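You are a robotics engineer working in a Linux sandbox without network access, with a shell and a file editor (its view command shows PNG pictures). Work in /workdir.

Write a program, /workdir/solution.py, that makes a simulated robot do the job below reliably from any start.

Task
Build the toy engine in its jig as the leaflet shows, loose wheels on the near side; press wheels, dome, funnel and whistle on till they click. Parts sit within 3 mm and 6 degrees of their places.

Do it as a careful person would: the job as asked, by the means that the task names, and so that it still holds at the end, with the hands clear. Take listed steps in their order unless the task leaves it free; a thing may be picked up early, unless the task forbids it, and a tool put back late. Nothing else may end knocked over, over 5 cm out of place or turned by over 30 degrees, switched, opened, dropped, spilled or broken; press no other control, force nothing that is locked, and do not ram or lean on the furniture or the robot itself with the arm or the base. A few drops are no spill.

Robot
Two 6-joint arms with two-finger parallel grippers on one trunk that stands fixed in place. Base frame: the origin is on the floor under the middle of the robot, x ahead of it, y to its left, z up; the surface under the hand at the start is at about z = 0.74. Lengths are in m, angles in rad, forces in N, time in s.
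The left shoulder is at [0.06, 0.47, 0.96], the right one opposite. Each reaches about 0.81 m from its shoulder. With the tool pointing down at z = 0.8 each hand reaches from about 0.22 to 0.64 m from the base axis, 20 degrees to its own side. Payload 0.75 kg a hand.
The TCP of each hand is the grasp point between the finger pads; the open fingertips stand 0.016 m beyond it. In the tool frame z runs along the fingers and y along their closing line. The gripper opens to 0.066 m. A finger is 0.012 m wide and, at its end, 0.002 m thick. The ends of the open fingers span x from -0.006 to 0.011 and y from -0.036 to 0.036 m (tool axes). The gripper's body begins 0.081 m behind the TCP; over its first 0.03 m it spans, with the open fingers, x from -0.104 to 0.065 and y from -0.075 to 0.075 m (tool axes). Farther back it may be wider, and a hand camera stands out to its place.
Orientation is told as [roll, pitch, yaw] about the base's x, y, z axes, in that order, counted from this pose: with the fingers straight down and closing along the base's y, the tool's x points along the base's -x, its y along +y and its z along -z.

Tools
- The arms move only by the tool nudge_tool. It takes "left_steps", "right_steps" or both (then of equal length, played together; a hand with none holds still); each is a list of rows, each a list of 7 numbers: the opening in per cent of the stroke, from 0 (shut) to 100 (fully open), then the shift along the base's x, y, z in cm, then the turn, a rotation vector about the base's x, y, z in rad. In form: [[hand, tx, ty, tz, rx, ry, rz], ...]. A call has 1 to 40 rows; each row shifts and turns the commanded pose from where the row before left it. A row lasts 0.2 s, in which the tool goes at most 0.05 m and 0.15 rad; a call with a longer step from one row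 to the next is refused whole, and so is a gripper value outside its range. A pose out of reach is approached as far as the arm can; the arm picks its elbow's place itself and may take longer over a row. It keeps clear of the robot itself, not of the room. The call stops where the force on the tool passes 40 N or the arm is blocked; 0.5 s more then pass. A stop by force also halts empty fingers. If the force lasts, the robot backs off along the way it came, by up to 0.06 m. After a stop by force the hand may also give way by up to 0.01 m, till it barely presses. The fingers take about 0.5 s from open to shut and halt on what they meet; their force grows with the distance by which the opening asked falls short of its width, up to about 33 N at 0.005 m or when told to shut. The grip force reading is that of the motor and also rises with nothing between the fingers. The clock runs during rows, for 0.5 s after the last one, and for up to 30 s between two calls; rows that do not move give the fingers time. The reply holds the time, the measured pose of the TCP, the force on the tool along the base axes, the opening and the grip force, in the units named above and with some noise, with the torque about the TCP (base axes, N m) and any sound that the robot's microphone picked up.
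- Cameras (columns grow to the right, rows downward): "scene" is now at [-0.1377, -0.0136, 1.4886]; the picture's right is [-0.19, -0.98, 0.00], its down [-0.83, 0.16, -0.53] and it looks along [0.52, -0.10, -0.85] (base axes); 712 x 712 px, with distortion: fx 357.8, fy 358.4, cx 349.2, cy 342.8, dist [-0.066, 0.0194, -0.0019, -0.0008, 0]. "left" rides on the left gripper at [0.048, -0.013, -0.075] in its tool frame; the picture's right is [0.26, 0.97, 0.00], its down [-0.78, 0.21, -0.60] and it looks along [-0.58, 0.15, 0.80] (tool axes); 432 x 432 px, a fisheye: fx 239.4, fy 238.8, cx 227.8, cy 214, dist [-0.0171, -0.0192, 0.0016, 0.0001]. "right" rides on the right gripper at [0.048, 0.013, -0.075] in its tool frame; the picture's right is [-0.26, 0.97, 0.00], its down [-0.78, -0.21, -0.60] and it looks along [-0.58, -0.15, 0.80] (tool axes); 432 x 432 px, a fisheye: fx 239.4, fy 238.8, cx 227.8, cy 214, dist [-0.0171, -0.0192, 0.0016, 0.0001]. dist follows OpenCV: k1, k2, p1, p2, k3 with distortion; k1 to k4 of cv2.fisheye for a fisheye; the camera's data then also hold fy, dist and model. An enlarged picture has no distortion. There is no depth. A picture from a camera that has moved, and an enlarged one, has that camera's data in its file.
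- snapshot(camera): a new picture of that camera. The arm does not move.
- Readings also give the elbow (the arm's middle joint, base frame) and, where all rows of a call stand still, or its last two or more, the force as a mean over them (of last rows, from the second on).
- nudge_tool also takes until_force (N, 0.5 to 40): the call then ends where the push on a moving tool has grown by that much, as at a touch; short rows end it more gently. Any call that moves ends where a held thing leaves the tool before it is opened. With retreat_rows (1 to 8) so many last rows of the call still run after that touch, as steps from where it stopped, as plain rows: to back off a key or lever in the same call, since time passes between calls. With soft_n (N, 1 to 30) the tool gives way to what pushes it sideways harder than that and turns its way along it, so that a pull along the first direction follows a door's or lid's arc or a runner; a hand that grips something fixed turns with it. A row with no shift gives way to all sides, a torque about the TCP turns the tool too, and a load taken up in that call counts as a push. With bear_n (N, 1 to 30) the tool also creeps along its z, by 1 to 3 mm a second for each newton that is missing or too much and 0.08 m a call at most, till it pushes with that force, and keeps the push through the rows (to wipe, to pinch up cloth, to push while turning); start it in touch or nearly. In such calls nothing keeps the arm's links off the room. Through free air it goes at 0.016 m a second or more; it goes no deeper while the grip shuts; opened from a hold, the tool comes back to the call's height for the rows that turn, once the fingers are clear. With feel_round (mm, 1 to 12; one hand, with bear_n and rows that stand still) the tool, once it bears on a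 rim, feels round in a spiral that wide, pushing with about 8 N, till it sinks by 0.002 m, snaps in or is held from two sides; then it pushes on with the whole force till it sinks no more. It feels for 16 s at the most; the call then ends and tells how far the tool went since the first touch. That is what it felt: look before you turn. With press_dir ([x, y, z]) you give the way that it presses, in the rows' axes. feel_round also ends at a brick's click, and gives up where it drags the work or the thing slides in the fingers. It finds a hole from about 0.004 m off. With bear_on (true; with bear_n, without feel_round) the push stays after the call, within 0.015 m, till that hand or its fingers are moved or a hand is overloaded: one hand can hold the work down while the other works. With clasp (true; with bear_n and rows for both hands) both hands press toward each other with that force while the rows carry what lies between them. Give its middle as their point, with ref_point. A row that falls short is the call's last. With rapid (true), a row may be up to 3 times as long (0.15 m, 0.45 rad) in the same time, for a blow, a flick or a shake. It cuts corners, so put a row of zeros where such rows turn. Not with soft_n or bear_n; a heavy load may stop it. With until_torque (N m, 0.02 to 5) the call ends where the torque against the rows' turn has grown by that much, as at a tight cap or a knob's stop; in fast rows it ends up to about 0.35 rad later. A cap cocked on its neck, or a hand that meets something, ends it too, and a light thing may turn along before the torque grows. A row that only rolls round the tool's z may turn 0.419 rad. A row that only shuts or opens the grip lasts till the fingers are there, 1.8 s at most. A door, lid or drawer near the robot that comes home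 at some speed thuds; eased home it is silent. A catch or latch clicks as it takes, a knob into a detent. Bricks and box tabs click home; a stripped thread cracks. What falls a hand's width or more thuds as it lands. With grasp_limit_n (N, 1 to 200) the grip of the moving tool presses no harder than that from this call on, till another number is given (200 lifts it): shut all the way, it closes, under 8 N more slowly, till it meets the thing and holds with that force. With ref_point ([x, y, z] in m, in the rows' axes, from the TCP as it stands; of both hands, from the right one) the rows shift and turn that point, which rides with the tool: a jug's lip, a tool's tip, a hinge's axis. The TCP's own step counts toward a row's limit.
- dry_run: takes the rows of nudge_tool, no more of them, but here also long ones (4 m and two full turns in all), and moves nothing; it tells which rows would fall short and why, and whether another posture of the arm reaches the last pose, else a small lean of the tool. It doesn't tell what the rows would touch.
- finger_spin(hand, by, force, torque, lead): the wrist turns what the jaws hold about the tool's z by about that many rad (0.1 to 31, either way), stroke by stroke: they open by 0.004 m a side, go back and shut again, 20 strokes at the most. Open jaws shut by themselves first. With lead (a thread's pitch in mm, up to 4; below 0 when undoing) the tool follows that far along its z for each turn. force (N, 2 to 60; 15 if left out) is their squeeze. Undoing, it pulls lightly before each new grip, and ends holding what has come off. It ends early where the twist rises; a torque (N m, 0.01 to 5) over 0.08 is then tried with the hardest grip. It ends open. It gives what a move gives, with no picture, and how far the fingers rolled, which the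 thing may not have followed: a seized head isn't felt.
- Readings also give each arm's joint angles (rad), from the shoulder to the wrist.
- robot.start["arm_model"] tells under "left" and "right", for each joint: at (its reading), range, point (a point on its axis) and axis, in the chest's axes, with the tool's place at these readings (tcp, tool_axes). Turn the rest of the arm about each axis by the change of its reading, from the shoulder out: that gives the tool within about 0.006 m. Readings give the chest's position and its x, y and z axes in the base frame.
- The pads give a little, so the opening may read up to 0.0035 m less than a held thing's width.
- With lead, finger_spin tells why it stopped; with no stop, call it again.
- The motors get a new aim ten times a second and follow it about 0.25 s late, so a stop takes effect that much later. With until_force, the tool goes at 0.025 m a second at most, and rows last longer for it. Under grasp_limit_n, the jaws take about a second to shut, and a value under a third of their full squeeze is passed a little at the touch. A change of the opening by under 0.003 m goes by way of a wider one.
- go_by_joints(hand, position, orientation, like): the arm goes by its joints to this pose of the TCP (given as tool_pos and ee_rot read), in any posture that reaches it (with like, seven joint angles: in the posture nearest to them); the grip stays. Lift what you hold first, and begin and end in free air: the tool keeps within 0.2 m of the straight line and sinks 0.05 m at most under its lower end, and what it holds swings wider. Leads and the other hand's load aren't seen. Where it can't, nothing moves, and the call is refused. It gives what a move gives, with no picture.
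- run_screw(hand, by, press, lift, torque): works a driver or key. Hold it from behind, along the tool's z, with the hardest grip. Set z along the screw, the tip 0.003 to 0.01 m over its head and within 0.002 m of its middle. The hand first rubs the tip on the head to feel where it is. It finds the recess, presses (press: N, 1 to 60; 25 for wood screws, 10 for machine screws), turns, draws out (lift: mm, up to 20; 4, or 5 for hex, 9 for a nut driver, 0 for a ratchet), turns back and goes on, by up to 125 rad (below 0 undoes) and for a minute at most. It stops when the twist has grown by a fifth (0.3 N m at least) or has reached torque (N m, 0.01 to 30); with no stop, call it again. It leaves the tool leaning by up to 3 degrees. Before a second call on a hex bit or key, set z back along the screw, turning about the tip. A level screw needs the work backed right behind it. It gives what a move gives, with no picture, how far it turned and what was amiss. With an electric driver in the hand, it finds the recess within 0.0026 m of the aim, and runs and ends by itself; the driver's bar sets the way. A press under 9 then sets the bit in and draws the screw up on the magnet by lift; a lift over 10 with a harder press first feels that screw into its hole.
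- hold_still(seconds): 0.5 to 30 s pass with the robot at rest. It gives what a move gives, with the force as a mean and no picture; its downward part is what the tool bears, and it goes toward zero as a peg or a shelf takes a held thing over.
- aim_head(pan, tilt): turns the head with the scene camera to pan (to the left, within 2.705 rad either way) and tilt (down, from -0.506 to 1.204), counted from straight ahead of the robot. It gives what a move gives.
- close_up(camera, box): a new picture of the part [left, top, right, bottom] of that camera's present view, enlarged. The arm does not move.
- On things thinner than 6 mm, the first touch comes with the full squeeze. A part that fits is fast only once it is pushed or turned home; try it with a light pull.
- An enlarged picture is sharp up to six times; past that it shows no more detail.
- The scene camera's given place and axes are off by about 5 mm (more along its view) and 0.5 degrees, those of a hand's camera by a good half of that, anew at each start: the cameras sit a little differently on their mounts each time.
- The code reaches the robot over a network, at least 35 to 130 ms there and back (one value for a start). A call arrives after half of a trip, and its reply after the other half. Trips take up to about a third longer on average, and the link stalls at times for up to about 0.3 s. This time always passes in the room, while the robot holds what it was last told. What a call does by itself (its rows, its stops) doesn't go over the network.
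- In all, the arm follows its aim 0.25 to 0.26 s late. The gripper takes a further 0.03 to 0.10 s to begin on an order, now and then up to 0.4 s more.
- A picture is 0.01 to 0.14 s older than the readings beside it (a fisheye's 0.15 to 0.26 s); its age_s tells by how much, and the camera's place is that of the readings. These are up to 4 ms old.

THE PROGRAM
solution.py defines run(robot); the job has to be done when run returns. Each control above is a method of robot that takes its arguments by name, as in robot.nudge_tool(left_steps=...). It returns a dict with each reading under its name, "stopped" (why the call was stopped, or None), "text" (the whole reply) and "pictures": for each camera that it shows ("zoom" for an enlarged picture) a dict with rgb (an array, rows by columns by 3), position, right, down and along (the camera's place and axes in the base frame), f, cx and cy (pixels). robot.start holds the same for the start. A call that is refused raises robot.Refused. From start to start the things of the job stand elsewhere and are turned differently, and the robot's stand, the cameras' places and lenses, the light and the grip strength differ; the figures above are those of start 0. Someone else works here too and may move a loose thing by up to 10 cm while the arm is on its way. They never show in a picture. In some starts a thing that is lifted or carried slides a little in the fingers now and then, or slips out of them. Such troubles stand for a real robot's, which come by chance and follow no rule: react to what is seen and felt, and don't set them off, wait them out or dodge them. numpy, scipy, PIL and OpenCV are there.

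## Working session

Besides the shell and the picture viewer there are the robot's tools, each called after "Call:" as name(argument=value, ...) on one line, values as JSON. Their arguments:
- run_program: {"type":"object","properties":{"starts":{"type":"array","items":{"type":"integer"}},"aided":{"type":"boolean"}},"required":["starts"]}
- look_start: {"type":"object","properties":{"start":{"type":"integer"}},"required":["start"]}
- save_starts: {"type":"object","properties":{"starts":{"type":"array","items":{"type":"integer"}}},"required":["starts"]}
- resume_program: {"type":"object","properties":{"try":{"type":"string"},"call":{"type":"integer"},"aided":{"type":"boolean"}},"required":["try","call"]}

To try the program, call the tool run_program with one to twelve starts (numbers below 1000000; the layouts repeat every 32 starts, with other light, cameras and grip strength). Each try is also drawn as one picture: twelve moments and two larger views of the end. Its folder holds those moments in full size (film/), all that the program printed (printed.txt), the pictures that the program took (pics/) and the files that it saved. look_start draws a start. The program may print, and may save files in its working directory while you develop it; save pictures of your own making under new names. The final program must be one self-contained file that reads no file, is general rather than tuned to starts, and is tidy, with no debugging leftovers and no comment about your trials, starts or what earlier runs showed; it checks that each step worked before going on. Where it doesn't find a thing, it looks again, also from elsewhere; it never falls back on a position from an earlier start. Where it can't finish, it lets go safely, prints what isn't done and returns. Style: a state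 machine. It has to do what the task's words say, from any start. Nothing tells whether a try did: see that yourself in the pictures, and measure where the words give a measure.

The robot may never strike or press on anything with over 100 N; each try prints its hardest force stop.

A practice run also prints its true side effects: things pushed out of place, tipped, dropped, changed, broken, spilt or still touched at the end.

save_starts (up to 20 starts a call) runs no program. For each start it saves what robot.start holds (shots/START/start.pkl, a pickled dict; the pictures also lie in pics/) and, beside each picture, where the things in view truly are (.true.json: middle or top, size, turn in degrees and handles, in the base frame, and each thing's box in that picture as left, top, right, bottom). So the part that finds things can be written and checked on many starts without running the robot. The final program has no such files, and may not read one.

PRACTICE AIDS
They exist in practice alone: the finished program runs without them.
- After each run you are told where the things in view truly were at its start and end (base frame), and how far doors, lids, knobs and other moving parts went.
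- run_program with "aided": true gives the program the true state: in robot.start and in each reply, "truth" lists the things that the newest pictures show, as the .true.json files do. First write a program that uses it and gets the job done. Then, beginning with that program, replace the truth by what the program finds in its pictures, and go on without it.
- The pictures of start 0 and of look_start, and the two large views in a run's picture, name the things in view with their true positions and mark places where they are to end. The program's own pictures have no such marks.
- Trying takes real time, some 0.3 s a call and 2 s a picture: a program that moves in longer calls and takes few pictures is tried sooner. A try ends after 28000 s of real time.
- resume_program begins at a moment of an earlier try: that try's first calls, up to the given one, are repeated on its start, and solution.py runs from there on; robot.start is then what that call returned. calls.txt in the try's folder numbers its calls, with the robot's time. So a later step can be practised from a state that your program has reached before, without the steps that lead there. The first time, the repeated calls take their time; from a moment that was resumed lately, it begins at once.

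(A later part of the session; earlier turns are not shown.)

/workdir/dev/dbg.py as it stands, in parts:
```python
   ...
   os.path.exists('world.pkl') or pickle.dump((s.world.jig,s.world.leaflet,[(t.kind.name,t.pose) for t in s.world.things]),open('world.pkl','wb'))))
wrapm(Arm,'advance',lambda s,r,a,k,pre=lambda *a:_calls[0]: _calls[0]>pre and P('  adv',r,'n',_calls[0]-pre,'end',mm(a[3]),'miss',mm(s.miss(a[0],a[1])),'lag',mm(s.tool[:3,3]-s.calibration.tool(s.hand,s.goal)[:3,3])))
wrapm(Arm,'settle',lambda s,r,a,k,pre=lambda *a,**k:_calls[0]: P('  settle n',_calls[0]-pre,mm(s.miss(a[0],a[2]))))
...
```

```bash
cd /workdir; sed -i 's/pre=lambda \*a:_calls\[0\]: _calls\[0\]>pre/pre=lambda *a,**k:_calls[0]: _calls[0]>pre/' dev/dbg.py; grep -c 'pre=lambda \*a,\*\*k:_calls' dev/dbg.py; cat src/a_math.py src/c_parts.py
```

```text
2
"""Builds the wooden toy engine in its jig, in the order of the leaflet.

The head camera finds the jig and the parts. Every grasp and every fitting is then steered by the
camera on the hand, which matches the outlines of the jig, the parts and its own fingers.
Lengths are in metres unless a table says millimetres; poses are 4 x 4 matrices.
"""
import contextlib
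import functools
import itertools
from collections import Counter

import cv2
import numpy as np
from scipy.spatial import ConvexHull, cKDTree
from scipy.spatial.distance import cdist

MM = 1e-3
DEG = np.pi / 180
X, Y, Z = np.eye(3)
HANDS = ("left", "right")


# ----------------------------------------------------------------------------- poses

def unit(v):
    v = np.asarray(v, float)
    return v / np.maximum(np.linalg.norm(v, axis=-1, keepdims=True), 1e-12)


def rot(vector):
    return cv2.Rodrigues(np.asarray(vector, float))[0]


def rotvec(matrix):
    sine = 0.5 * np.array([matrix[2, 1] - matrix[1, 2], matrix[0, 2] - matrix[2, 0], matrix[1, 0] - matrix[0, 1]])
    angle = np.arctan2(np.linalg.norm(sine), 0.5 * (np.trace(matrix) - 1))
    if angle > 3.1:
        return cv2.Rodrigues(np.ascontiguousarray(matrix))[0].ravel()
    return unit(sine) * angle


def turn_between(a, b):
    """The shortest rotation vector that takes direction a to direction b."""
    axis = np.cross(a, b)
    return unit(axis) * np.arctan2(np.linalg.norm(axis), np.dot(a, b))


def pose(position=(0, 0, 0), rotation=None):
    out = np.eye(4)
    out[:3, 3] = position
    if rotation is not None:
        out[:3, :3] = rotation
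    return out


def inv(p):
    return pose(-p[:3, :3].T @ p[:3, 3], p[:3, :3].T)


def apply(p, points):
    return np.asarray(points) @ p[:3, :3].T + p[:3, 3]


def shifted(p, shift):
    return pose(p[:3, 3] + shift, p[:3, :3])


def motion(step, pivot):
    """The rigid motion that turns by step[3:] about the pivot and then shifts by step[:3]."""
    turn = rot(step[3:])
    return pose(pivot - turn @ pivot + step[:3], turn)


def difference(a, b):
    """The shift and rotation vector that lead from pose b to pose a."""
    return np.r_[a[:3, 3] - b[:3, 3], rotvec(a[:3, :3] @ b[:3, :3].T)]


def stepped(p, step):
    return motion(step, p[:3, 3]) @ p


def norm(v):
    return float(np.linalg.norm(v))


def first(options):
    return next(filter(None, options), None)


# ----------------------------------------------------------------------------- the engine's parts

TABLE = 0.74
SLOTS = (52, 0, -52)
AXLE_HEIGHT = 33


def jig_shape():
    """The jig with the chassis in it. The engine runs along y, with the tall peg at the plus end."""
    outline = [(-119, 22), (119, 22), (119, 38), (102, 38), (102, 58)]
    for y in SLOTS:
        outline += [(y + 8, 58), (y + 8, 39), (y + 5.5, 39), (y + 5.5, 28),
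                    (y - 5.5, 28), (y - 5.5, 39), (y - 8, 39), (y - 8, 58)]
    shape = Shape().prism(outline + [(-102, 58), (-102, 38), (-119, 38)], (-20, 20), solid=False)
    shape.slab((-20, 20), (-119, 119), (0, 22)).box((-20, 20), (-119, 119), (22, 28))
    for lower, upper in (((-119, -57.5), (-102, -60)), ((-46.5, -5.5), (-44, -8)),
                         ((5.5, 46.5), (8, 44)), ((57.5, 119), (60, 102))):
        shape.box((-20, 20), lower, (27, 38)).box((-20, 20), upper, (37, 58))
    for y, top in ((78, 154), (26, 97.6), (-26, 122.2), (-78, 122.2)):
        shape.lathe([(5, 57), (5, top - 2.2), (3.5, top)], (0, y))
    for end in (1, -1):
        shape.lathe([(3.9, 37), (3.9, 51), (2.6, 53)], (0, end * 110.5))
        shape.slab((-30.1, 30.1), sorted((end * 120, end * 150)), (0, 31)).mark(circle(2.9, 31.3, (0, end * 135.3)), Z)
        for side in (1, -1):
            shape.slab(sorted((side * 21, side * 30.1)), sorted((end * 95, end * 119)), (0, 31))
    return shape


def drum_shape(length, holes):
    """A lying cylinder, flat at the top and the bottom."""
    angles = np.linspace(-1, 1, 9) * np.arcsin(22 / 25)
    side = 25 * np.c_[np.cos(angles), np.sin(angles)]
    return Shape().prism(np.r_[side, -side] + (0, 22), (-length / 2, length / 2)).holes(5.5, holes, 0, 44)


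def cab_shape():
    shape = Shape().slab((-26, 26), (-26, 26), (0, 66), corner=2).holes(5.5, [(0, 0)], 0, 66)
    window = circle(11.2, 26, (0, 46.5))[:, [2, 0, 1]]
    for quarter in range(4):
        turn = rot(Z * quarter * np.pi / 2)
        shape.mark(window @ turn.T, turn @ X)
    return shape


def wheel_shape():
    return Shape().lathe([(20, 0), (22, 2), (22, 10), (20, 12)])


WHEEL_FACE = Shape().holes(9.5, [(0, 0)], 0, 12).holes(5.2, [(0, 0)], 0, 12)


class Grip:
    """Where the pads can close on a part, in mm: on a point that the fingertips pass by depth.

    A band of two heights in place of the point's z lets the fingertips go down to the band's far end."""

    def __init__(self, point, closing, width, depth, cost=0.0):
        self.across, self.band = np.array(point[:2]) * MM, np.atleast_1d(point[2]) * MM
        self.closing, self.width, self.depth, self.cost = closing, width * MM, depth * MM, cost

    def point(self, lean):
        below = self.depth * abs(np.cos(lean)) + 5.5 * MM * abs(np.sin(lean))
        if len(self.band) == 1 or abs(np.cos(lean)) < 0.3:
            return np.r_[self.across, self.band.mean()]
        return np.r_[self.across, self.band[0] + below if np.cos(lean) > 0 else self.band[1] - below]


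class Kind:
    """A kind of part, as it stands upright on the origin.

    turns: in how many turns about z it looks the same (0 for round parts); flips: whether also upside down.
    sides: the directions that can point down once it has fallen over."""

    def __init__(self, name, pieces, turns, flips, grips, sides):
        self.name, self.pieces, self.round, self.flips, self.grips = name, pieces, turns == 0, flips, grips
        self.colour = pieces[0][1]
        self.corners = np.concatenate([corners for shape, _ in pieces for corners in shape.corners])
        self.height = self.corners[:, 2].max()
        self.middle = Z * self.height / 2
        self.turns = turns or 24
        self.symmetries = np.array([pose(rotation=rot(Z * 2 * np.pi * k / self.turns)) for k in range(self.turns)])
        if flips:
            self.symmetries = np.r_[self.symmetries, self.symmetries @ pose(Z * self.height, rot(X * np.pi))]
        self.rests = [np.eye(4)] + [self.resting(pose(rotation=rot(turn_between(unit(side + 1e-6 * X), -Z)))) for side in sides]

    def resting(self, place):
        """The same turn, with the middle above the origin and the lowest point on it."""
        return shifted(place, -np.r_[apply(place, self.middle)[:2], apply(place, self.corners)[:, 2].min()])

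    def bodies(self, place):
        return [Body(shape, place, colour) for shape, colour in self.pieces]


AXLE = Kind("axle", [(wheel_shape(), "red"),
                     (Shape().lathe([(5, 11), (5, 54), (4, 54.01), (4, 65), (3, 66)], pieces=[(0, 1), (2, 4)]), "wood")],
            0, False, [Grip((0, 0, 65), Y, 8, 4), Grip((0, 0, 40), Y, 10, 5)], [X + 0.32 * Z])
WHEEL = Kind("wheel", [(wheel_shape().holes(9.5, [(0, 0)], 0, 12).holes(5, [(0, 0)], 0, 12), "red")],
             0, False, [Grip((0, 0, (2.5, 9.5)), Y, 44, 4)], [X, Z])
KEEPER = Kind("keeper", [(Shape().slab((-7.4, 7.4), (-19.8, 19.8), (0, 18.8), corner=0.6, bevel=0.6), "walnut")], 2, True,
              [Grip((0, 0, (11, 19)), Y, 39.6, 2), Grip((0, 0, 10), Y, 39.6, 3), Grip((0, 0, 10), X, 14.8, 3)]
              + [Grip((0, y, (11, 19)), X, 14.8, 2, abs(y) / 40) for y in (0, 12, -12)], [X, Y])
BEAM = Kind("buffer beam", [(Shape().slab((-8, 8), (-29, 29), (0, 19.6), corner=1.5).holes(4.4, [(0, 0)], 0, 19.6), "yellow")], 2, True,
            [Grip((0, 0, 10), Y, 58, 3)] + [Grip((0, y, 10), X, 16, 2, abs(y) / 25) for y in (0, 26, -26)], [X, Y])
PLATE = Kind("footplate", [(Shape().slab((-120, 120), (-29, 29), (0, 10), corner=3)
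                            .holes(5.5, [(x, 0) for x in (-78, -26, 26, 78)], 0, 10), "walnut")], 2, True,
             [Grip((x, 0, (2, 8)), Y, 58, 3, (x / 40) ** 2) for x in (0, 20, -20, 40, -40, 65, -65, 95, -95)], [Y])
BOILER = Kind("boiler", [(drum_shape(102, [(-26, 0), (26, 0)]), "green")], 2, True,
              [Grip((x, 0, 22), Y, 50, 8, (x / 45) ** 2) for x in (0, 20, -20, 38, -38)], [X, Y])
SMOKEBOX = Kind("smokebox", [(drum_shape(52, [(0, 0)]), "black")], 2, True, [Grip((0, 0, 22), Y, 50, 8), Grip((0, 0, 26), X, 52, 3)], [X, Y])
CAB = Kind("cab", [(cab_shape(), "blue")], 4, False, [Grip((0, 0, z), Y, 52, 3) for z in (33, 52)], [X, Z])
ROOF = Kind("roof", [(Shape().lathe([(29, 0), (29, 6), (12, 10)]).holes(5.5, [(0, 0)], 0, 10), "white")],
            0, False, [Grip((0, 0, (1.6, 7)), Y, 58, 3)], [X, Z])
WHISTLE = Kind("whistle", [(Shape().lathe([(9.8, 0), (9.8, 13), (5, 15), (5, 19), (7.5, 21), (7.5, 22), (3, 27)],
                                          pieces=[(0, 2), (3, 6)]), "red")],
               0, False, [Grip((0, 0, (2.5, 12)), Y, 19.6, 4)], [X])
DOME = Kind("dome", [(Shape().lathe([(14, 0), (14, 12), (13.2, 15.5), (11.6, 18.7), (9.2, 21.4), (5, 23.4), (1, 24)]), "yellow")],
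            0, False, [Grip((0, 0, (2.5, 13)), Y, 28, 4)], [X, Z])
FUNNEL = Kind("funnel", [(Shape().lathe([(11.5, 0), (11.2, 11), (10, 24), (16.8, 38), (16.8, 42)], pieces=[(0, 2), (2, 4)]), "black")],
              0, False, [Grip((0, 0, 39), Y, 33.6, 5), Grip((0, 0, (3, 14)), Y, 23, 4)], [X - 0.14 * Z, Z])
CAPS = (DOME, FUNNEL, WHISTLE)


class Step:
    """One part's place in the jig's frame, in mm, with its turn in quarters.

    catches: how far from that place it meets a peg or a rim on its way in. It keeps aside
    by so much on that way, and it is let go short of its place."""

    def __init__(self, kind, position, turn, catches, aside=0 * X, short=0):
        self.kind, self.place, self.aside = kind, pose(np.array(position) * MM, rot(turn * np.pi / 2)), aside * MM
        self.catches, self.short, self.entry = np.array(catches) * MM, short * MM, -X if kind is WHEEL else Z
        self.y = self.place[1, 3]

    def __str__(self):
        return f"the {self.kind.name} at {self.y / MM:+.0f} mm"


STEPS = ([Step(AXLE, (32, y, AXLE_HEIGHT), -Y, [47, 11], aside=2.5 * X) for y in SLOTS]
         + [Step(WHEEL, (-22, y, AXLE_HEIGHT), -Y, [12]) for y in sorted(SLOTS, key=abs)]
         + [Step(KEEPER, (0, y, 39), Z, [19], short=9.5) for y in SLOTS]
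         + [Step(BEAM, (0, y, 38), Z, [20, 15], aside=0.8 * np.sign(y) * Y) for y in (110.5, -110.5)]
         + [Step(PLATE, (0, 0, 58), Z, [96, 64.2, 39.6]), Step(BOILER, (0, 0, 68), Z, [54.2, 29.6]),
            Step(SMOKEBOX, (0, -78, 68), Z, [54.2, 44]), Step(CAB, (0, 78, 68), Z, [86, 44]), Step(ROOF, (0, 78, 134), Z, [20]),
            Step(DOME, (0, -26, 112), Z, [10.2]), Step(FUNNEL, (0, -78, 112), Z, [10.2]), Step(WHISTLE, (0, 78, 144), Z, [10])])


def last_step(kind):
    return [step for step in STEPS if step.kind is kind][-1]


JIG = jig_shape()
LEAFLET = Shape().loft([np.array([(lean, -210, z), (back, -210, z), (back, 210, z), (lean, 210, z)])
                        for lean, back, z in ((0, 170, 0), (160, 170, 255))])
APRON = Shape().box((-160, 60), (-110, 110), (0, 30))
STAND = Shape().box((-400, 185), (-700, 700), (600, 840))


# ----------------------------------------------------------------------------- the hand's shape

FULL_GAP = 0.066
PAD_MIDDLE, FINGERTIP = 3.4 * MM, 15.5 * MM
PADS = np.array([PAD_MIDDLE, 0, FINGERTIP])


def finger_shape(side):
    """One finger, with the end of its pad at y = 0. The pads lean together toward the tips."""
    levels = [(-74, -22, 18, 8, 31), (-50, -27, 29, 6.5, 30), (-30, -18.7, 17.4, 4.84, 22.2), (15.5, -1.6, 8.5, 0, 1.45)]
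    rings = [np.array([(x0, side * y0, z), (x1, side * y0, z), (x1, side * y1, z), (x0, side * y1, z)])[::side]
             for z, x0, x1, y0, y1 in levels]
    shape = Shape().loft(rings[2:])
    shape.keep_edges(shape.ends[:, :, 2].max(1) > 0)
    return shape.solid(rings[1:3]).solid(rings[:2])


def palm_shape():
    """The rail, the two camera housings and the wrist."""
    shape = Shape().box((-24, 22), (-75, 75), (-103, -73)).box((20, 66), (-25, 25), (-94, -72))
    shape.solid([(x, y, z) for y in (-23, 23) for x, z in ((-20, -100), (-63, -112), (-103, -95), (-113, -118), (-74, -138), (-20, -138))])
    return shape.box((-24, 24), (-34, 34), (-230, -100))


FINGERS = {side: finger_shape(side) for side in (1, -1)}
PALM = palm_shape()


def finger_bodies(tool, gap):
    return [Body(shape, tool @ pose(Y * side * gap / 2), "black", margin=0.9 * MM) for side, shape in FINGERS.items()]
```

```bash
cd /workdir; cat src/e_arm.py
```

```text
# ----------------------------------------------------------------------------- arms

SHOULDERS = {"left": np.array([0.06, 0.47, 0.96]), "right": np.array([0.06, -0.47, 0.96])}
UPPER_ARM, CRANK, FOREARM, HAND_LENGTH = 0.30586, 0.1961, 0.2999, 0.1998
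JOINT_RANGE = np.array([(-1.75, 1.75), (-1.7, 1.21), (0.2, 3.0), (-2.2, 2.2), (0.13, 2.17), (-3.0, 3.0)]).T
JOINT_SIGNS = {"left": np.array([-1, 1, 1, -1, 1, -1]), "right": np.ones(6)}
COMPLIANCE = np.array([2.9, 2.9, 2.1, 4.0, 4.0, 4.0]) * 1e-3
REVERSAL_DOUBTS = np.array([3.0, 0.7, 1.5, 5.0, 5.0, 5.0]) * 1e-3
DOWN = np.diag([-1.0, 1.0, -1.0])
CAMERA_MOUNTS = {hand: pose((0.0481, -side * 0.0127, -0.0745), rot(Z * -side * 0.2588) @ rot(Y * -0.6395) @ rot(Z * np.pi / 2))
                 for hand, side in zip(HANDS, (1, -1))}


def about_y(angle):
    c, s = np.cos(angle), np.sin(angle)
    return np.array([[c, 0, s], [0, 1, 0], [-s, 0, c]])


def about_z(angle):
    c, s = np.cos(angle), np.sin(angle)
    return np.array([[c, -s, 0], [s, c, 0], [0, 0, 1]])


def links(hand, q):
    """The tool's pose, and a point on each joint's axis with its direction."""
    waist = about_z(q[0])
    forearm = waist @ about_y(q[1] + q[2])
    rolled = forearm @ about_z(q[3])
    tool = rolled @ about_y(q[4]) @ about_z(q[5])
    shoulder = SHOULDERS[hand]
    elbow = shoulder + waist @ about_y(q[1] + CRANK)[:, 2] * UPPER_ARM
    wrist = elbow + forearm[:, 2] * FOREARM
    return (pose(wrist + tool[:, 2] * HAND_LENGTH, tool), np.array([shoulder, shoulder, elbow, elbow, wrist, wrist]),
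            np.array([Z, waist[:, 1], waist[:, 1], forearm[:, 2], rolled[:, 1], tool[:, 2]]))


def forward(hand, q):
    return links(hand, q)[0]


def inverse(hand, tools):
    """The joint angles for tool poses, with the elbow up and the wrist unflipped; NaN out of reach."""
    x, y, z = np.moveaxis(tools[..., :3, 3] - tools[..., :3, 2] * HAND_LENGTH - SHOULDERS[hand], -1, 0)
    cosine = (x * x + y * y + z * z - UPPER_ARM ** 2 - FOREARM ** 2) / (2 * UPPER_ARM * FOREARM)
    waist, bend = np.arctan2(y, x), np.arccos(np.where(np.abs(cosine) < 1, cosine, np.nan))
    lean = np.arctan2(np.hypot(x, y), z) - np.arctan2(FOREARM * np.sin(bend), UPPER_ARM + FOREARM * cosine)
    c, s, cp, sp = np.cos(waist), np.sin(waist), np.cos(lean + bend), np.sin(lean + bend)
    forearm = np.array([[c * cp, s * cp, -sp], [-s, c, 0 * c], [c * sp, s * sp, cp]])
    m = np.einsum("ij...,...jk->ik...", forearm, tools[..., :3, :3])
    return np.stack([waist, lean - CRANK, bend + CRANK, np.arctan2(m[1, 2], m[0, 2]),
                     np.arccos(m[2, 2].clip(-1, 1)), np.arctan2(m[2, 1], -m[2, 0])], -1)


def jacobian(hand, q, point=(0, 0, 0)):
    """How a point of the tool shifts and turns with each joint."""
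    tool, points, axes = links(hand, q)
    return np.c_[np.cross(axes, apply(tool, point) - points), axes].T


def sag_and_friction(hand, q):
    """How far each joint hangs past its aim, and how far it trails its aim when it turns."""
    tool, points, axes = links(hand, q)
    centres = np.array([(points[1] + points[2]) / 2, (points[2] + points[4]) / 2, points[4] + 0.08 * tool[:3, 2]])
    weights = np.array([[0, 0, 0], [7.8, 5.9, 8.8], [0, 5.9, 8.8], [0, 0, 8.8], [0, 0, 8.8], [0, 0, 0]])
    torques = np.einsum("jm,jmk,jk->j", weights, np.cross(centres - points[:, None], -Z), axes)
    return (torques * COMPLIANCE,
            np.array([2.3, 1.2, 4.5, 2.8, 2.5, 3.5]) * 1e-3 + np.abs(torques) * (0, 1.6e-3, 0, 0, 0, 0))


class Calibration:
    """How the hands and their cameras truly lie, as learnt from pictures of the jig and the fingers.

    The world is the frame in which the jig stands where the head camera put it. The unknowns are
    the robot's place in it and, for each arm, its foot, its joints' offsets and its camera's mount."""

    DOUBTS = np.r_[0.01, 0.01, 0.001, 0.001, 0.001, 0.01,
                   np.tile(np.r_[[0.001] * 6, 0.014, 0.012, 0.014, 0.04, 0.03, 0.03, 0.002, 0.002, 0.0035, [0.004] * 3], 2)]
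    NOISE = np.diag([0.25 * MM] * 3 + [0.0012] * 3) ** 2

    def __init__(self, pivot):
        self.pivot, self.sightings, self.mounts = pivot, [], []
        self.errors, self.covariance = np.zeros(len(self.DOUBTS)), np.diag(self.DOUBTS ** 2)

    @staticmethod
    def columns(hand, group):
        first = 6 + 18 * HANDS.index(hand) + 6 * ("foot", "joints", "mount").index(group)
        return slice(first, first + 6)

    def base(self, hand):
        return motion(self.errors[:6] + self.errors[self.columns(hand, "foot")], self.pivot)

    def mount(self, hand):
        return stepped(CAMERA_MOUNTS[hand], self.errors[self.columns(hand, "mount")])

    def tool(self, hand, q):
        return self.base(hand) @ forward(hand, q + self.errors[self.columns(hand, "joints")])

    def joints(self, hand, tools):
        return inverse(hand, inv(self.base(hand)) @ tools) - self.errors[self.columns(hand, "joints")]

    def camera(self, hand, q):
        """The camera's pose, and how it shifts and turns with each unknown."""
        tool, points, axes = links(hand, q + self.errors[self.columns(hand, "joints")])
        camera, turn = tool @ self.mount(hand), tool[:3, :3]
        slopes = np.zeros((6, len(self.errors)))
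        slopes[:, :6] = np.eye(6)
        slopes[:3, 3:6] = np.cross(np.eye(3), camera[:3, 3] - self.pivot).T
        slopes[:, self.columns(hand, "foot")] = slopes[:, :6]
        slopes[:, self.columns(hand, "joints")] = np.c_[np.cross(axes, camera[:3, 3] - points), axes].T
        slopes[:, self.columns(hand, "mount")] = np.kron(np.eye(2), turn)
        return self.base(hand) @ camera, slopes

    def camera_doubt(self, hand, q):
        slopes = self.camera(hand, q)[1]
        return slopes @ self.covariance @ slopes.T + self.NOISE

    def add_sighting(self, hand, q, camera, covariance):
        self.sightings.append((hand, q, camera, np.linalg.inv(covariance + self.NOISE)))
        self.solve()

    def add_mount(self, hand, mount, covariance):
        self.mounts.append((hand, mount, np.linalg.inv(covariance + self.NOISE * 2)))
        self.solve()

    def solve(self):
        """Least squares over all that was seen; what disagrees with the rest counts for less."""
        for attempt in range(3):
            rows = []
            for hand, q, seen, trust in self.sightings:
                camera, slopes = self.camera(hand, q)
                rows.append((slopes, difference(seen, camera), trust))
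            for hand, seen, trust in self.mounts:
                rows.append((np.eye(len(self.errors))[self.columns(hand, "mount")], difference(seen, self.mount(hand)), trust))
            information = np.diag(self.DOUBTS ** -2.0)
            pull = -information @ self.errors
            for slopes, miss, trust in rows:
                extra = slopes @ self.covariance @ slopes.T
                weight = 1 / (1 + miss @ np.linalg.solve(np.linalg.inv(trust) + extra, miss) / 30)
                information = information + weight * slopes.T @ trust @ slopes
                pull = pull + weight * slopes.T @ trust @ miss
            self.errors = self.errors + np.linalg.solve(information, pull)
        self.covariance = np.linalg.inv(information)


class Trouble(Exception):
    """A step did not work."""


class Link:
    """The robot, with its latest readings and the sounds heard since they were last asked for."""

    def __init__(self, robot):
        self.robot, self.readings, self.sounds = robot, dict(robot.start), []

    def call(self, control, **arguments):
        try:
            reply = getattr(self.robot, control)(**arguments)
        except self.robot.Refused as refusal:
            raise Trouble(f"{control} was refused: {refusal}") from refusal
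        self.readings.update(reply)
        self.sounds += [line for line in reply["text"].splitlines() if line.startswith("heard")]
        return reply

    def clicked(self):
        sounds, self.sounds = self.sounds, []
        return any(word in sound for sound in sounds for word in ("snap", "click"))


def tolerance(x, y, z, turn):
    """Tolerances from millimetres along the axes and an angle about each."""
    return np.array([x * MM, y * MM, z * MM, turn, turn, turn])


class Arm:
    """Moves one hand along true poses in the world, making up for its joints' sag and friction.

    goal is where the joints are being steered to, and aim is what the motors are told for that."""

    def __init__(self, link, hand, calibration):
        self.link, self.hand, self.calibration = link, hand, calibration
        self.opening, self.sides = FULL_GAP, np.zeros(6)
        self.read()
        self.anchor()

    def read(self):
        """Takes the joints' angles from their own coarse readings and from the finer pose of the tool."""
        readings = self.link.readings
        angles = np.array(readings[self.hand + "_joint angles"])[[0, 1, 3, 4, 5, 6]] * JOINT_SIGNS[self.hand]
        roll, pitch, yaw = readings[self.hand + "_ee_rot"]
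        tool = pose(readings[self.hand + "_tool_pos"], about_z(yaw) @ about_y(pitch) @ rot(X * roll) @ DOWN)
        weights = np.repeat([6.0, 0.5], 3)
        rows = np.r_[jacobian(self.hand, angles) * weights[:, None], np.eye(6)]
        miss = np.r_[difference(tool, forward(self.hand, angles)) * weights, np.zeros(6)]
        self.q = angles + np.linalg.lstsq(rows, miss, rcond=None)[0]
        self.gap = readings[self.hand + "_finger_gap"]

    def anchor(self):
        """Infers the motors' aim from where the joints have come to rest in free air."""
        sag, friction = sag_and_friction(self.hand, self.q)
        self.goal, self.aim = self.q, self.q - sag + self.sides * friction

    @property
    def tool(self):
        return self.calibration.tool(self.hand, self.q)

    def reach(self, tools):
        """The joint angles for tool poses; NaN where they are out of range."""
        q = self.calibration.joints(self.hand, tools)
        return np.where(((q > JOINT_RANGE[0]) & (q < JOINT_RANGE[1])).all(-1, keepdims=True), q, np.nan)

    def follow(self, path, **options):
        """Goes through the joint angles of a path, a row each."""
        if not np.isfinite(path).all():
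            raise Trouble(f"a pose is out of the {self.hand} arm's reach")
        rows = []
        for q in path:
            turning = ((q - self.goal) * self.sides > 0) | (np.abs(q - self.goal) > 0.001)
            self.sides, self.goal = np.where(turning, np.sign(q - self.goal), self.sides), np.where(turning, q, self.goal)
            sag, friction = sag_and_friction(self.hand, self.goal)
            before, self.aim = self.aim, self.goal - sag + self.sides * friction
            step = difference(forward(self.hand, self.aim), forward(self.hand, before))
            rows.append([100 * float(np.clip(self.opening / FULL_GAP, 0, 1))] + (step * (100, 100, 100, 1, 1, 1)).tolist())
        for first_row in range(0, len(rows), 40):
            reply = self.link.call("nudge_tool", **{self.hand + "_steps": rows[first_row:first_row + 40]}, **options)
            self.read()
            if reply["stopped"]:
                self.sides = np.zeros(6)
                self.anchor()
                raise Trouble(f"the {self.hand} arm was stopped: {reply['stopped']}")

    def swing(self, *goals):
        """Moves through free air, straight through the joints' angles from goal to goal."""
        self.anchor()
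        knots = np.array([self.q, *goals])
        path = np.concatenate([np.linspace(a, b, 16, endpoint=False) for a, b in zip(knots, knots[1:])] + [knots[-1:]])
        poses = [forward(self.hand, q) for q in path]
        steps = np.array([difference(b, a) for a, b in zip(poses, poses[1:])])
        rows = np.r_[0, np.cumsum(np.linalg.norm(steps / np.repeat([0.032, 0.11], 3), axis=1))]
        marks = np.r_[0.4, np.arange(1.2, rows[-1] - 1.0, 1.0), rows[-1] - np.array([1.0, 0.4, 0.1, 0])]
        marks = np.unique(marks.clip(min(0.1, rows[-1]), rows[-1]))
        self.follow(np.stack([np.interp(marks, rows, column) for column in path.T], 1))

    def glide(self, target, stride=0.015):
        """Takes the tool straight to a pose through free air, easing in at the end."""
        self.anchor()
        step = difference(target, self.tool)
        count = int(np.ceil(max(norm(step[:3]) / stride, norm(step[3:]) / 0.08, 1e-6)))
        shares = np.arange(1, count + 1) / count if count < 3 else np.r_[np.arange(1, count), count - 0.3, count] / count
        self.follow(self.calibration.joints(self.hand, np.array([stepped(self.tool, step * share) for share in shares])), soft_n=30)

    def shift(self, vector, stride=0.015):
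        self.glide(shifted(self.tool, vector), stride)

    def miss(self, target, point):
        """How far a point of the tool has to shift, and the tool to turn, to get to the target."""
        return difference(target @ pose(point), self.tool @ pose(point))

    def steer(self, miss, point, tolerances, onward=np.zeros(3)):
        """Takes away a miss while going onward. A joint that has to turn back for the miss is used the least."""
        slopes = jacobian(self.hand, self.q, point)
        stride, scaled, doubts = np.linalg.solve(slopes, np.r_[onward, 0, 0, 0]), slopes / tolerances[:, None], np.full(6, 0.008)
        for _ in range(2):
            step = stride + np.linalg.solve(scaled.T @ scaled + np.diag(doubts ** -2.0), scaled.T @ (miss / tolerances))
            doubts = np.where((step * self.sides < 0) & (np.abs(stride) < 0.002), REVERSAL_DOUBTS, 0.008)
        self.follow(np.linspace(self.goal, self.goal + step, 2 + int(norm(onward) / 0.005))[1:], soft_n=30)

    def lag(self, point):
        """How far a point of the tool is from where it is being steered to."""
        return self.miss(self.calibration.tool(self.hand, self.goal), point)[:3]

    def settle(self, target, tolerances, point=np.zeros(3), tries=6):
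        """Corrects the tool's pose till each part of its miss is within the tolerances."""
        for _ in range(tries):
            miss = self.miss(target, point)
            excess = np.abs(miss / tolerances).max()
            if excess < 1:
                return
            if norm(self.lag(point)) > 8 * MM:
                raise Trouble(f"something holds the {self.hand} hand up")
            self.steer(miss, point, tolerances * 0.5 / max(1, excess / 2))

    def advance(self, target, point, way, end, stride, patience, gain=0.7):
        """Goes along a way till the target is no farther than end. Tells whether nothing held the tool up.

        It steers back to the line by a share of its miss, but lets itself be guided while something slows it.
        It gives up once the tool has fallen behind by patience, which presses with about a newton a millimetre."""
        behind, miss = 0.0, self.miss(target, point)
        while (left := miss[:3] @ way) > end + 0.4 * MM:
            onward, aside = min(stride, max(left - end, 1 * MM)), miss - np.r_[way * left, 0, 0, 0]
            self.steer(aside * gain * (behind < 1 * MM), point, tolerance(0.3, 0.3, 0.3, 0.004), way * onward)
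            miss, lag = self.miss(target, point), self.lag(point)
            lost = onward - (left - miss[:3] @ way)
            behind = behind + lost if lost > 0.3 * onward else 0.0
            if behind > (patience if lag @ way > 0.7 * patience else 3 * patience) or norm(np.cross(lag, way)) > 7 * MM:
                return False
        return True

    def bear(self, force, point):
        """Loads the joints so that a point of the tool presses with a force on what it rests against."""
        goal = self.q + COMPLIANCE * (jacobian(self.hand, self.q, point)[:3].T @ force)
        self.follow(np.linspace(self.goal, goal, 4)[1:], soft_n=30)

    def relax(self):
        self.bear(np.zeros(3), np.zeros(3))

    def set_gap(self, opening, grip=200):
        self.opening = opening
        self.follow([self.goal] * 4, grasp_limit_n=grip)
```

```bash
cd /workdir; cat src/i_hands.py
```

```text
# ----------------------------------------------------------------------------- handling

RETRY_OFFSETS = np.array([(0, 0, 0), (0, 0, 0), (0, 1.3, 0.012), (0, -1.3, -0.012), (1.3, 0, -0.012), (-1.3, 0, 0.012)]) * (MM, MM, 1)


class Load:
    """A part in the fingers. hold is where the hand is seen to be in the part's frame, and taken is where it closed."""

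    def __init__(self, arm, thing, grasp, hold):
        self.arm, self.thing, self.grasp, self.hold, self.taken = arm, thing, grasp, hold, hold

    @property
    def place(self):
        return self.arm.tool @ inv(self.hold)

    @property
    def firm(self):
        return -5 * MM < self.arm.gap - self.grasp.width < 3 * MM


class Hands:
    """What the arms can do with the parts. One arm works at a time, while the other is parked."""

    def __init__(self, link, eyes, arms, world):
        self.link, self.eyes, self.arms, self.world = link, eyes, arms, world
        self.calibrated, self.out, self.load, self.way_out = set(), None, None, None

    def along(self, vector):
        """A vector of the jig's frame in the world."""
        return self.world.jig[:3, :3] @ vector

    def park(self):
        if self.out:
            self.travel(self.out, PARKING[self.out.hand], self.out.opening)
            self.out = None

    def travel(self, arm, tool, opening=0.0):
        """Takes the hand to a pose by a way that clears everything, once the other arm is out of the way."""
        if self.out is not arm:
            self.park()
            self.out = arm
        goal = arm.calibration.joints(arm.hand, tool)
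        if not np.isfinite(goal).all():
            raise Trouble(f"a pose is out of the {arm.hand} arm's reach")
        load = self.load.thing.kind.bodies(inv(self.load.hold)) if self.load else []
        cluster = Cluster(hand_bodies(np.eye(4), max(arm.opening, arm.gap, opening)) + load)
        planner = Planner(self.world, self.arms, self.world.bodies(self.load and self.load.thing))
        route = planner.route(arm, cluster, goal, 0.02 if arm in self.calibrated else 0.045)
        arm.opening, self.way_out = opening, None
        arm.swing(*route)

    def outlooks(self, arm, point, count):
        """Postures, well above everything, in which the hand's camera looks at a point."""
        random, planner, postures = np.random.default_rng(0), Planner(self.world, self.arms, self.world.bodies()), []
        toward = unit((SHOULDERS[arm.hand] - point) * (1, 1, 0))
        for _ in range(20 * count):
            place = point + toward * random.uniform(0, 0.3) + random.uniform((-0.1, -0.1, 0.12), (0.1, 0.1, 0.26))
            tool = pose(place, rot(np.r_[random.normal(0, 0.45, 2), 0]) @ rot(Z * random.uniform(-np.pi, np.pi)) @ DOWN)
            camera, q = tool @ CAMERA_MOUNTS[arm.hand], arm.reach(tool)
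            if strain(q) < 2 and camera[:3, 2] @ unit(point + Z * 0.04 - camera[:3, 3]) > 0.88 and len(postures) < count:
                room, height = planner.clearance(arm, hand_cluster(66), q, 0.05)
                postures += [(q, tool, point - camera[:3, 3])] if room >= 0.05 and height > 0.11 else []
        return postures

    def calibrate(self, arm):
        """Looks at the jig from the postures that tell the most about the arm, and at the fingers."""
        def worth(k):
            distance = norm(postures[k][2])
            noise = np.repeat([distance ** 2 * 0.01, distance * 0.008], 3) ** 2
            return np.linalg.slogdet(arm.calibration.camera_doubt(arm.hand, postures[k][0]) / noise + np.eye(6))[1]

        postures, seen = self.outlooks(arm, self.world.jig[:3, 3], 150), 0
        for gap in [FULL_GAP, 0.02, 0.04] * 4:
            if seen < 7 and postures:
                self.travel(arm, postures.pop(max(range(len(postures)), key=worth))[1], opening=gap)
                view = self.eyes.hand_view(arm)
                seen += self.eyes.sight_engine(arm, view) is not None
                self.eyes.sight_fingers(arm, view)
        if seen < 4:
            raise Trouble(f"the {arm.hand} hand's camera does not find the jig")
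        self.calibrated.add(arm)

    def sweep(self, fallen):
        """Looks over the table with the hands' cameras till all parts are found, first where the head cannot see."""
        jig = self.world.jig[:3, 3]
        for places in ([(-0.2, 0.12), (-0.2, 0.38)], [(0.1, 0.08), (0.12, 0.38), (-0.05, 0.3)]):
            for (arm, side), (x, y) in itertools.product(zip(self.arms, (1, -1)), places):
                point = jig + (x, side * y, 0)
                if self.world.missing() and (postures := self.outlooks(arm, point, 60)):
                    self.travel(arm, min(postures, key=lambda posture: unit(posture[2])[2])[1], opening=FULL_GAP)
                    self.world.things += self.eyes.search(self.eyes.hand_view(arm), point, 0.2, self.world.missing(), fallen)

    def grasp(self, thing, choice):
        """Closes the fingers on a part. Tells whether it still lay where the choice was made for."""
        arm, grasp, turn = choice.arm, choice.grasp, inv(thing.pose) @ choice.place
        self.travel(arm, shifted(choice.tool @ BACK, Z * 0.025), opening=grasp.opening)
        for doubt, back in ((3 * MM, 0.022), (1 * MM, 0.004)):
            view = self.eyes.hand_view(arm)
            if not self.eyes.locate_loose(arm, view, thing, doubt, 12 * doubt):
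                found = self.eyes.search(view, thing.middle, 0.14, [thing.kind], not thing.upright, without=thing)
                if not found:
                    raise Trouble(f"the {thing.kind.name} is not where it was")
                thing.pose = found[0].pose
                self.withdraw()
                return False
            target = thing.pose @ turn @ grasp.tool
            self.way_out = target @ BACK
            arm.glide(target @ pose(-Z * back))
        arm.settle(target @ pose(-Z * back), tolerance(1.5, 1.5, 1.5, 0.03), PADS)
        arm.settle(target, tolerance(1, 1, 0.8, 0.03), PADS)
        arm.set_gap(0)
        off, closing = difference(inv(thing.pose @ turn) @ arm.tool, grasp.tool), grasp.tool[:3, 1]
        hold = stepped(grasp.tool, np.r_[off[:3] - closing * (off[:3] @ closing), closing * (off[3:] @ closing)])
        load = Load(arm, thing, grasp, hold)
        if not load.firm:
            arm.set_gap(grasp.opening)
            grasp.cost += 1
            raise Trouble(f"the fingers did not close squarely on the {thing.kind.name}")
        self.load, self.way_out = load, shifted(arm.tool, Z * LIFT)
        return True

    def withdraw(self):
        """Takes the hand out of the narrow place where it is, if it is in one."""
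        if self.way_out is not None:
            target, self.way_out = self.way_out, None
            self.out.glide(target)

    def let_go(self, relaxed=True):
        """Opens the fingers so far that they keep as clear of the part as of its neighbours."""
        load, arm = self.load, self.load.arm
        planner = Planner(self.world, self.arms, self.world.bodies(load.thing))

        def room(gap):
            cluster = hand_cluster(round(gap / MM))
            return min([(gap - load.grasp.width) / 2] + [planner.obstacles.clearance(cluster, arm.tool @ back, 0.01) + 1 * MM
                                                         for back in (np.eye(4), BACK)])

        if relaxed:
            arm.relax()
        load.thing.pose = load.place
        self.load, self.way_out = None, arm.tool @ BACK
        arm.set_gap(max(np.linspace(load.grasp.release, min(load.grasp.width + 0.022, FULL_GAP), 8), key=room))
        self.withdraw()

    def look(self, seat=np.eye(4)):
        """Sees how the part is held. Gives its seat on the engine, as the same picture shows it."""
        load, view = self.load, self.eyes.hand_view(self.load.arm)
        load.thing.pose = load.place
        fix = self.eyes.sight_engine(load.arm, view)
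        close = self.eyes.enlarged(load.arm.hand, view, load.thing.middle, 0.035) if load.thing.kind is AXLE else view
        if not (load.firm and self.eyes.sight_held(close, load)):
            raise Trouble(f"the {load.thing.kind.name} is not in the fingers as it was")
        return view, seat if fix is None else fix @ seat

    def set_down(self, choice):
        """Lowers the part till the table bears it; from higher up if it does not show how it is held."""
        load, arm = self.load, self.load.arm
        self.travel(arm, pose(Z * 0.035) @ choice.place @ load.hold)
        doubt = 1.5 * MM if self.eyes.sight_held(self.eyes.hand_view(arm), load) else 0.012
        target = choice.place @ load.hold
        self.way_out = shifted(target, Z * LIFT)
        arm.glide(shifted(target, Z * (4 * MM + 2 * doubt)))
        arm.advance(target, PADS, -Z, -doubt, 2.5 * MM, 2.5 * MM)
        self.let_go()
        load.thing.pose, load.thing.relays = choice.place, load.thing.relays + 1
        if not self.eyes.locate_loose(arm, self.eyes.hand_view(arm), load.thing, 3 * MM, 0.2):
            raise Trouble(f"the {load.thing.kind.name} does not lie as it was set down")

    def unload(self):
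        """Backs the hand out and sets down what it holds; a part that has left the fingers counts as missing."""
        self.withdraw()
        load = self.load
        if load and not load.firm:
            self.load = None
            self.world.things.remove(load.thing)
        elif load:
            load.thing.pose = load.place
            plan = plan_unloading(self.world, self.arms, load.thing, Choice(0, load.arm, load.grasp.slid(load.hold), load.place))
            if not plan:
                raise Trouble(f"there is no place to put the {load.thing.kind.name} down")
            self.set_down(plan.put)

    def rake(self, plan):
        """Slides the footplate out against a part and back."""
        arm = self.load.arm
        start = self.way_out = shifted(arm.tool, Z * 3 * MM)
        plan.raked.relays += 1
        arm.glide(start)
        arm.glide(shifted(start, plan.put.tool[:3, 3] - plan.pick.tool[:3, 3]), 0.007)
        arm.glide(start, 0.012)
        arm.advance(start, PADS, -Z, -4 * MM, 2 * MM, 1.5 * MM)
        self.let_go()

    def hover(self, step, choice, offset):
        """Brings the part to an offset from its place. Gives that place, in a turn that suits how it is now held."""
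        load = self.load
        for _ in range(3):
            place = pose(-Z * step.short) @ choice.place
            self.travel(load.arm, pose(self.along(offset)) @ place @ load.hold)
            view, _ = self.look()
            if (np.abs(difference(load.hold, choice.grasp.tool)) < tolerance(2, 2, 2, 0.04)).all():
                break
            planner = Planner(self.world, [load.arm], self.world.bodies(load.thing))
            choices = planner.fits(step, [(load.arm, load.grasp.slid(load.hold))]).ranked(1)
            if not choices:
                raise Trouble(f"the {step.kind.name} has slid too far in the fingers")
            choice = choices[0]
            if norm(difference(pose(-Z * step.short) @ choice.place, place)) < 0.01:
                break
        return view, place

    def fit(self, step, choice):
        """Lowers the part onto the engine, searching a little if it lands on a rim. A cap is then pressed home."""
        load, arm = self.load, self.load.arm
        _, place = self.hover(step, choice, step.aside + Z * (step.catches[0] + 0.012))
        self.way_out, middle = arm.tool, apply(self.world.jig, (0, step.y, step.place[2, 3]))
        self.link.clicked()
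        for x, y, turn in RETRY_OFFSETS:
            arm.glide(pose(self.along(step.aside) + Z * (step.catches[0] + 0.005)) @ place @ load.hold)
            seated = self.look(place)[1] @ load.hold
            if self.lower(step, motion(np.r_[self.along(step.aside) + (x, y, 0), 0, 0, turn], middle) @ seated, apply(inv(seated), middle)):
                break
            arm.relax()
        else:
            raise Trouble(f"{step} does not go in")
        if step.kind in CAPS:
            load.thing.home = self.press(arm, apply(inv(load.hold), load.thing.kind.middle))
        if step.kind is AXLE:
            self.rest_axle(seated)
        self.let_go(relaxed=step.kind is not AXLE)
        load.thing.pose, load.thing.step = place, step

    def lower(self, step, target, point):
        """Goes down past each catch in short strides. Tells whether the part got to its place."""
        arm = self.load.arm
        for catch in step.catches:
            if not arm.advance(target, point, -Z, catch + 2.5 * MM, 8 * MM, 8 * MM):
                return False
            arm.settle(shifted(target, Z * (catch + 2 * MM)), tolerance(0.5, 0.5, 2, 0.008), point, tries=3)
            if not arm.advance(target, point, -Z, max(catch - 5 * MM, step.short), 2 * MM, 4 * MM):
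                return False
        if not arm.advance(target, point, -Z, max(3 * MM, step.short), 8 * MM, 8 * MM, gain=0.3):
            return step.kind in CAPS
        if step.kind is not AXLE:
            arm.advance(target, point, -Z, step.short or -1.5 * MM, 1.5 * MM, 2.5 * MM, gain=0)
        return True

    def rest_axle(self, level):
        """An axle only just balances in its slot: its wheel end is laid down first, and drawn lightly against the chassis."""
        arm, across = self.load.arm, self.along(Y)
        dipped = motion(np.r_[Z * 1 * MM - across * (arm.miss(level, PADS)[:3] @ across), across * 3 * DEG], apply(level, PADS)) @ level
        arm.glide(shifted(dipped, self.along(np.array([2.5, 0, 1]) * MM)))
        if arm.advance(dipped, PADS, self.along(-X), 0.4 * MM, 1.5 * MM, 4 * MM, gain=0.5):
            arm.advance(dipped, PADS, self.along(-X), -2.5 * MM, 1.2 * MM, 1.8 * MM, gain=0.5)

    def press(self, arm, point):
        """Bears down harder and harder. Tells whether something has clicked."""
        for force in (5, 9, 14, 20):
            arm.bear(-Z * force, point)
            if self.link.clicked():
                return True
        return False

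    def thread(self, step, choice):
        """Slides the wheel onto its axle, which is watched through the wheel's hole."""
        load, arm, axle = self.load, self.load.arm, self.world.in_line(AXLE, step)
        view, place = self.hover(step, choice, np.array([-0.025, 0, 0.042]))
        seen = self.eyes.sight_axle(self.eyes.enlarged(arm.hand, view, apply(axle.pose, Z * 0.06), 0.016), axle, 0.4)

        def before_end(distance):
            turn = rot(turn_between(place[:3, 2], axle.pose[:3, 2]))
            return pose(apply(axle.pose, Z * (AXLE.height + distance)), turn @ place[:3, :3]) @ load.hold

        self.way_out, fine = before_end(0.018), tolerance(0.6, 0.2, 0.2, 0.005)
        arm.glide(before_end(0.014))
        arm.settle(before_end(0.009), tolerance(2, 1, 1, 0.015), inv(load.hold)[:3, 3], tries=4)
        for allowed in np.linspace(0.45, 1.4, 10) * MM:
            seen, point = self.eyes.sight_through_wheel(load, axle) or seen, inv(load.hold)[:3, 3]
            miss, way = arm.miss(before_end(0), point)[:3], -axle.pose[:3, 2]
            left = miss @ way
            if left < 3.5 * MM and not seen:
                raise Trouble(f"{axle.step} does not show through the wheel")
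            if left < 3.5 * MM and norm(miss - way * left) < allowed:
                break
            arm.steer(arm.miss(before_end(max(left - 4 * MM, 2.3 * MM)), point), point, fine)
        else:
            raise Trouble(f"{step} does not line up with its axle")
        arm.steer(0.5 * np.r_[miss - way * left, 0, 0, 0], point, fine, way * (left + 3.5 * MM))
        start, end = arm.tool, pose(self.along(np.array([-2.3, 0, 0.5]) * MM)) @ place @ load.hold
        for share in (0.3, 0.65, 1):
            arm.steer(arm.miss(stepped(start, difference(end, start) * share), point), point, fine)
        self.let_go()
        load.thing.pose, load.thing.step, axle.pose = place, step, self.world.jig @ axle.step.place

    def poke(self, thing, hub, radius, stroke):
        """Pushes a part toward its place with the shut fingers, and stays there. Tells how far short they came to rest."""
        thing.pose = self.world.jig @ thing.step.place
        choice = Planner(self.world, self.arms, self.world.bodies(thing)).pokes(thing, apply(thing.pose, hub), radius, stroke)
        if not choice:
            return None
        arm, start = choice.arm, shifted(choice.tool, -stroke)
        self.travel(arm, shifted(start, Z * 0.025))
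        self.way_out = arm.tool
        self.eyes.sight_engine(arm, self.eyes.hand_view(arm), without=thing)
        arm.glide(shifted(start, Z * 5 * MM))
        arm.settle(start, tolerance(1.5, 1.5, 1, 0.03), PADS, tries=3)
        arm.advance(choice.tool, PADS, unit(stroke), -4 * MM, 3 * MM, 4.5 * MM)
        return arm.miss(choice.tool, PADS)[:3] @ unit(stroke)

    def push_flush(self, axle):
        """Pushes an axle in till its fixed wheel lies against the chassis."""
        if self.poke(axle, np.zeros(3), 0.015, self.along(-X * 0.011)) is not None:
            self.out.relax()
            self.out.shift(self.along(X * 4 * MM))
            self.withdraw()

    def push_down(self, thing):
        """Pushes a part down from above, beside the peg if that stands out of it."""
        top = Z * thing.kind.height + X * 0.013 * (thing.kind in (SMOKEBOX, CAB, ROOF))
        high = max(0, thing.middle[2] - apply(self.world.jig @ thing.step.place, thing.kind.middle)[2])
        self.link.clicked()
        if (short := self.poke(thing, top, 0, -Z * (high + 8 * MM))) is None:
            raise Trouble(f"no hand can get at {thing.step} to press it")
        thing.home = self.press(self.out, PADS) if thing.kind in CAPS else short < 2 * MM
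        self.out.relax()
        self.withdraw()

    def pinch(self, wheel, bearing, grip):
        """Presses a wheel onto its axle: one fingertip bears on the far wheel's tread while the other closes on the hub."""
        world, axle = self.world, self.world.in_line(AXLE, wheel.step)
        others = [body for thing in world.things if thing not in (wheel, axle) for body in thing.bodies]
        choice = Planner(world, self.arms, world.fixtures() + [Body(JIG, world.jig)] + others).pinches(wheel.step)
        if not choice:
            raise Trouble(f"no hand can get at {wheel.step} to press it")
        arm, outward, tip = choice.arm, choice.place[:3, 2], inv(choice.grasp.tool)[:3, 3]
        astride = shifted(choice.tool, self.along(-X * 4 * MM))
        self.travel(arm, shifted(astride, outward * 0.028), opening=FULL_GAP)
        self.way_out = arm.tool
        arm.settle(shifted(astride, outward * 0.028), tolerance(1, 2, 2, 0.02), tip, tries=2)
        arm.advance(astride, tip, -outward, 7 * MM, 5 * MM, 5 * MM)
        view = self.eyes.hand_view(arm)
        self.eyes.sight_engine(arm, view)
        wheel.pose = world.jig @ shifted(wheel.step.place, -X * 2 * MM)
        if not self.eyes.locate(view, wheel, spread_of((2 * MM, 0.4 * MM, 0.4 * MM), 0), 0.5):
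            raise Trouble(f"{wheel.step} does not show")
        hub = apply(inv(world.jig) @ wheel.pose, Z * WHEEL.height)[0]
        target = shifted(choice.tool, self.along(X * (hub + 0.0357)))
        arm.settle(shifted(target, outward * 3 * MM), tolerance(0.5, 1, 1, 0.01), tip)
        arm.settle(shifted(target, outward * 0.5 * MM), tolerance(0.4, 0.8, 0.5, 0.01), tip)
        self.link.clicked()
        for force, drag in ((2.5, 2), (5, 4), (8, 5), (bearing, 5.5)):
            arm.bear(-outward * force - self.along(X) * drag, tip)
        arm.set_gap(arm.gap - 6.5 * MM, grip)
        arm.relax()
        arm.set_gap(FULL_GAP)
        self.withdraw()
        wheel.home = axle.home = self.link.clicked()

    def inspect(self, thing):
        """Checks, with the hand that has just let go, that a part is on the engine, and whether it is right down."""
        view, level = self.eyes.hand_view(self.out), thing.middle[2]
        self.eyes.sight_engine(self.out, view, without=thing)
        if not (thing.home or self.eyes.sight_seated(view, thing)):
            raise Trouble(f"{thing.step} does not show in its place")
        if thing.kind not in (AXLE, WHEEL, *CAPS):
            thing.home = thing.middle[2] < level + 2.5 * MM
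```

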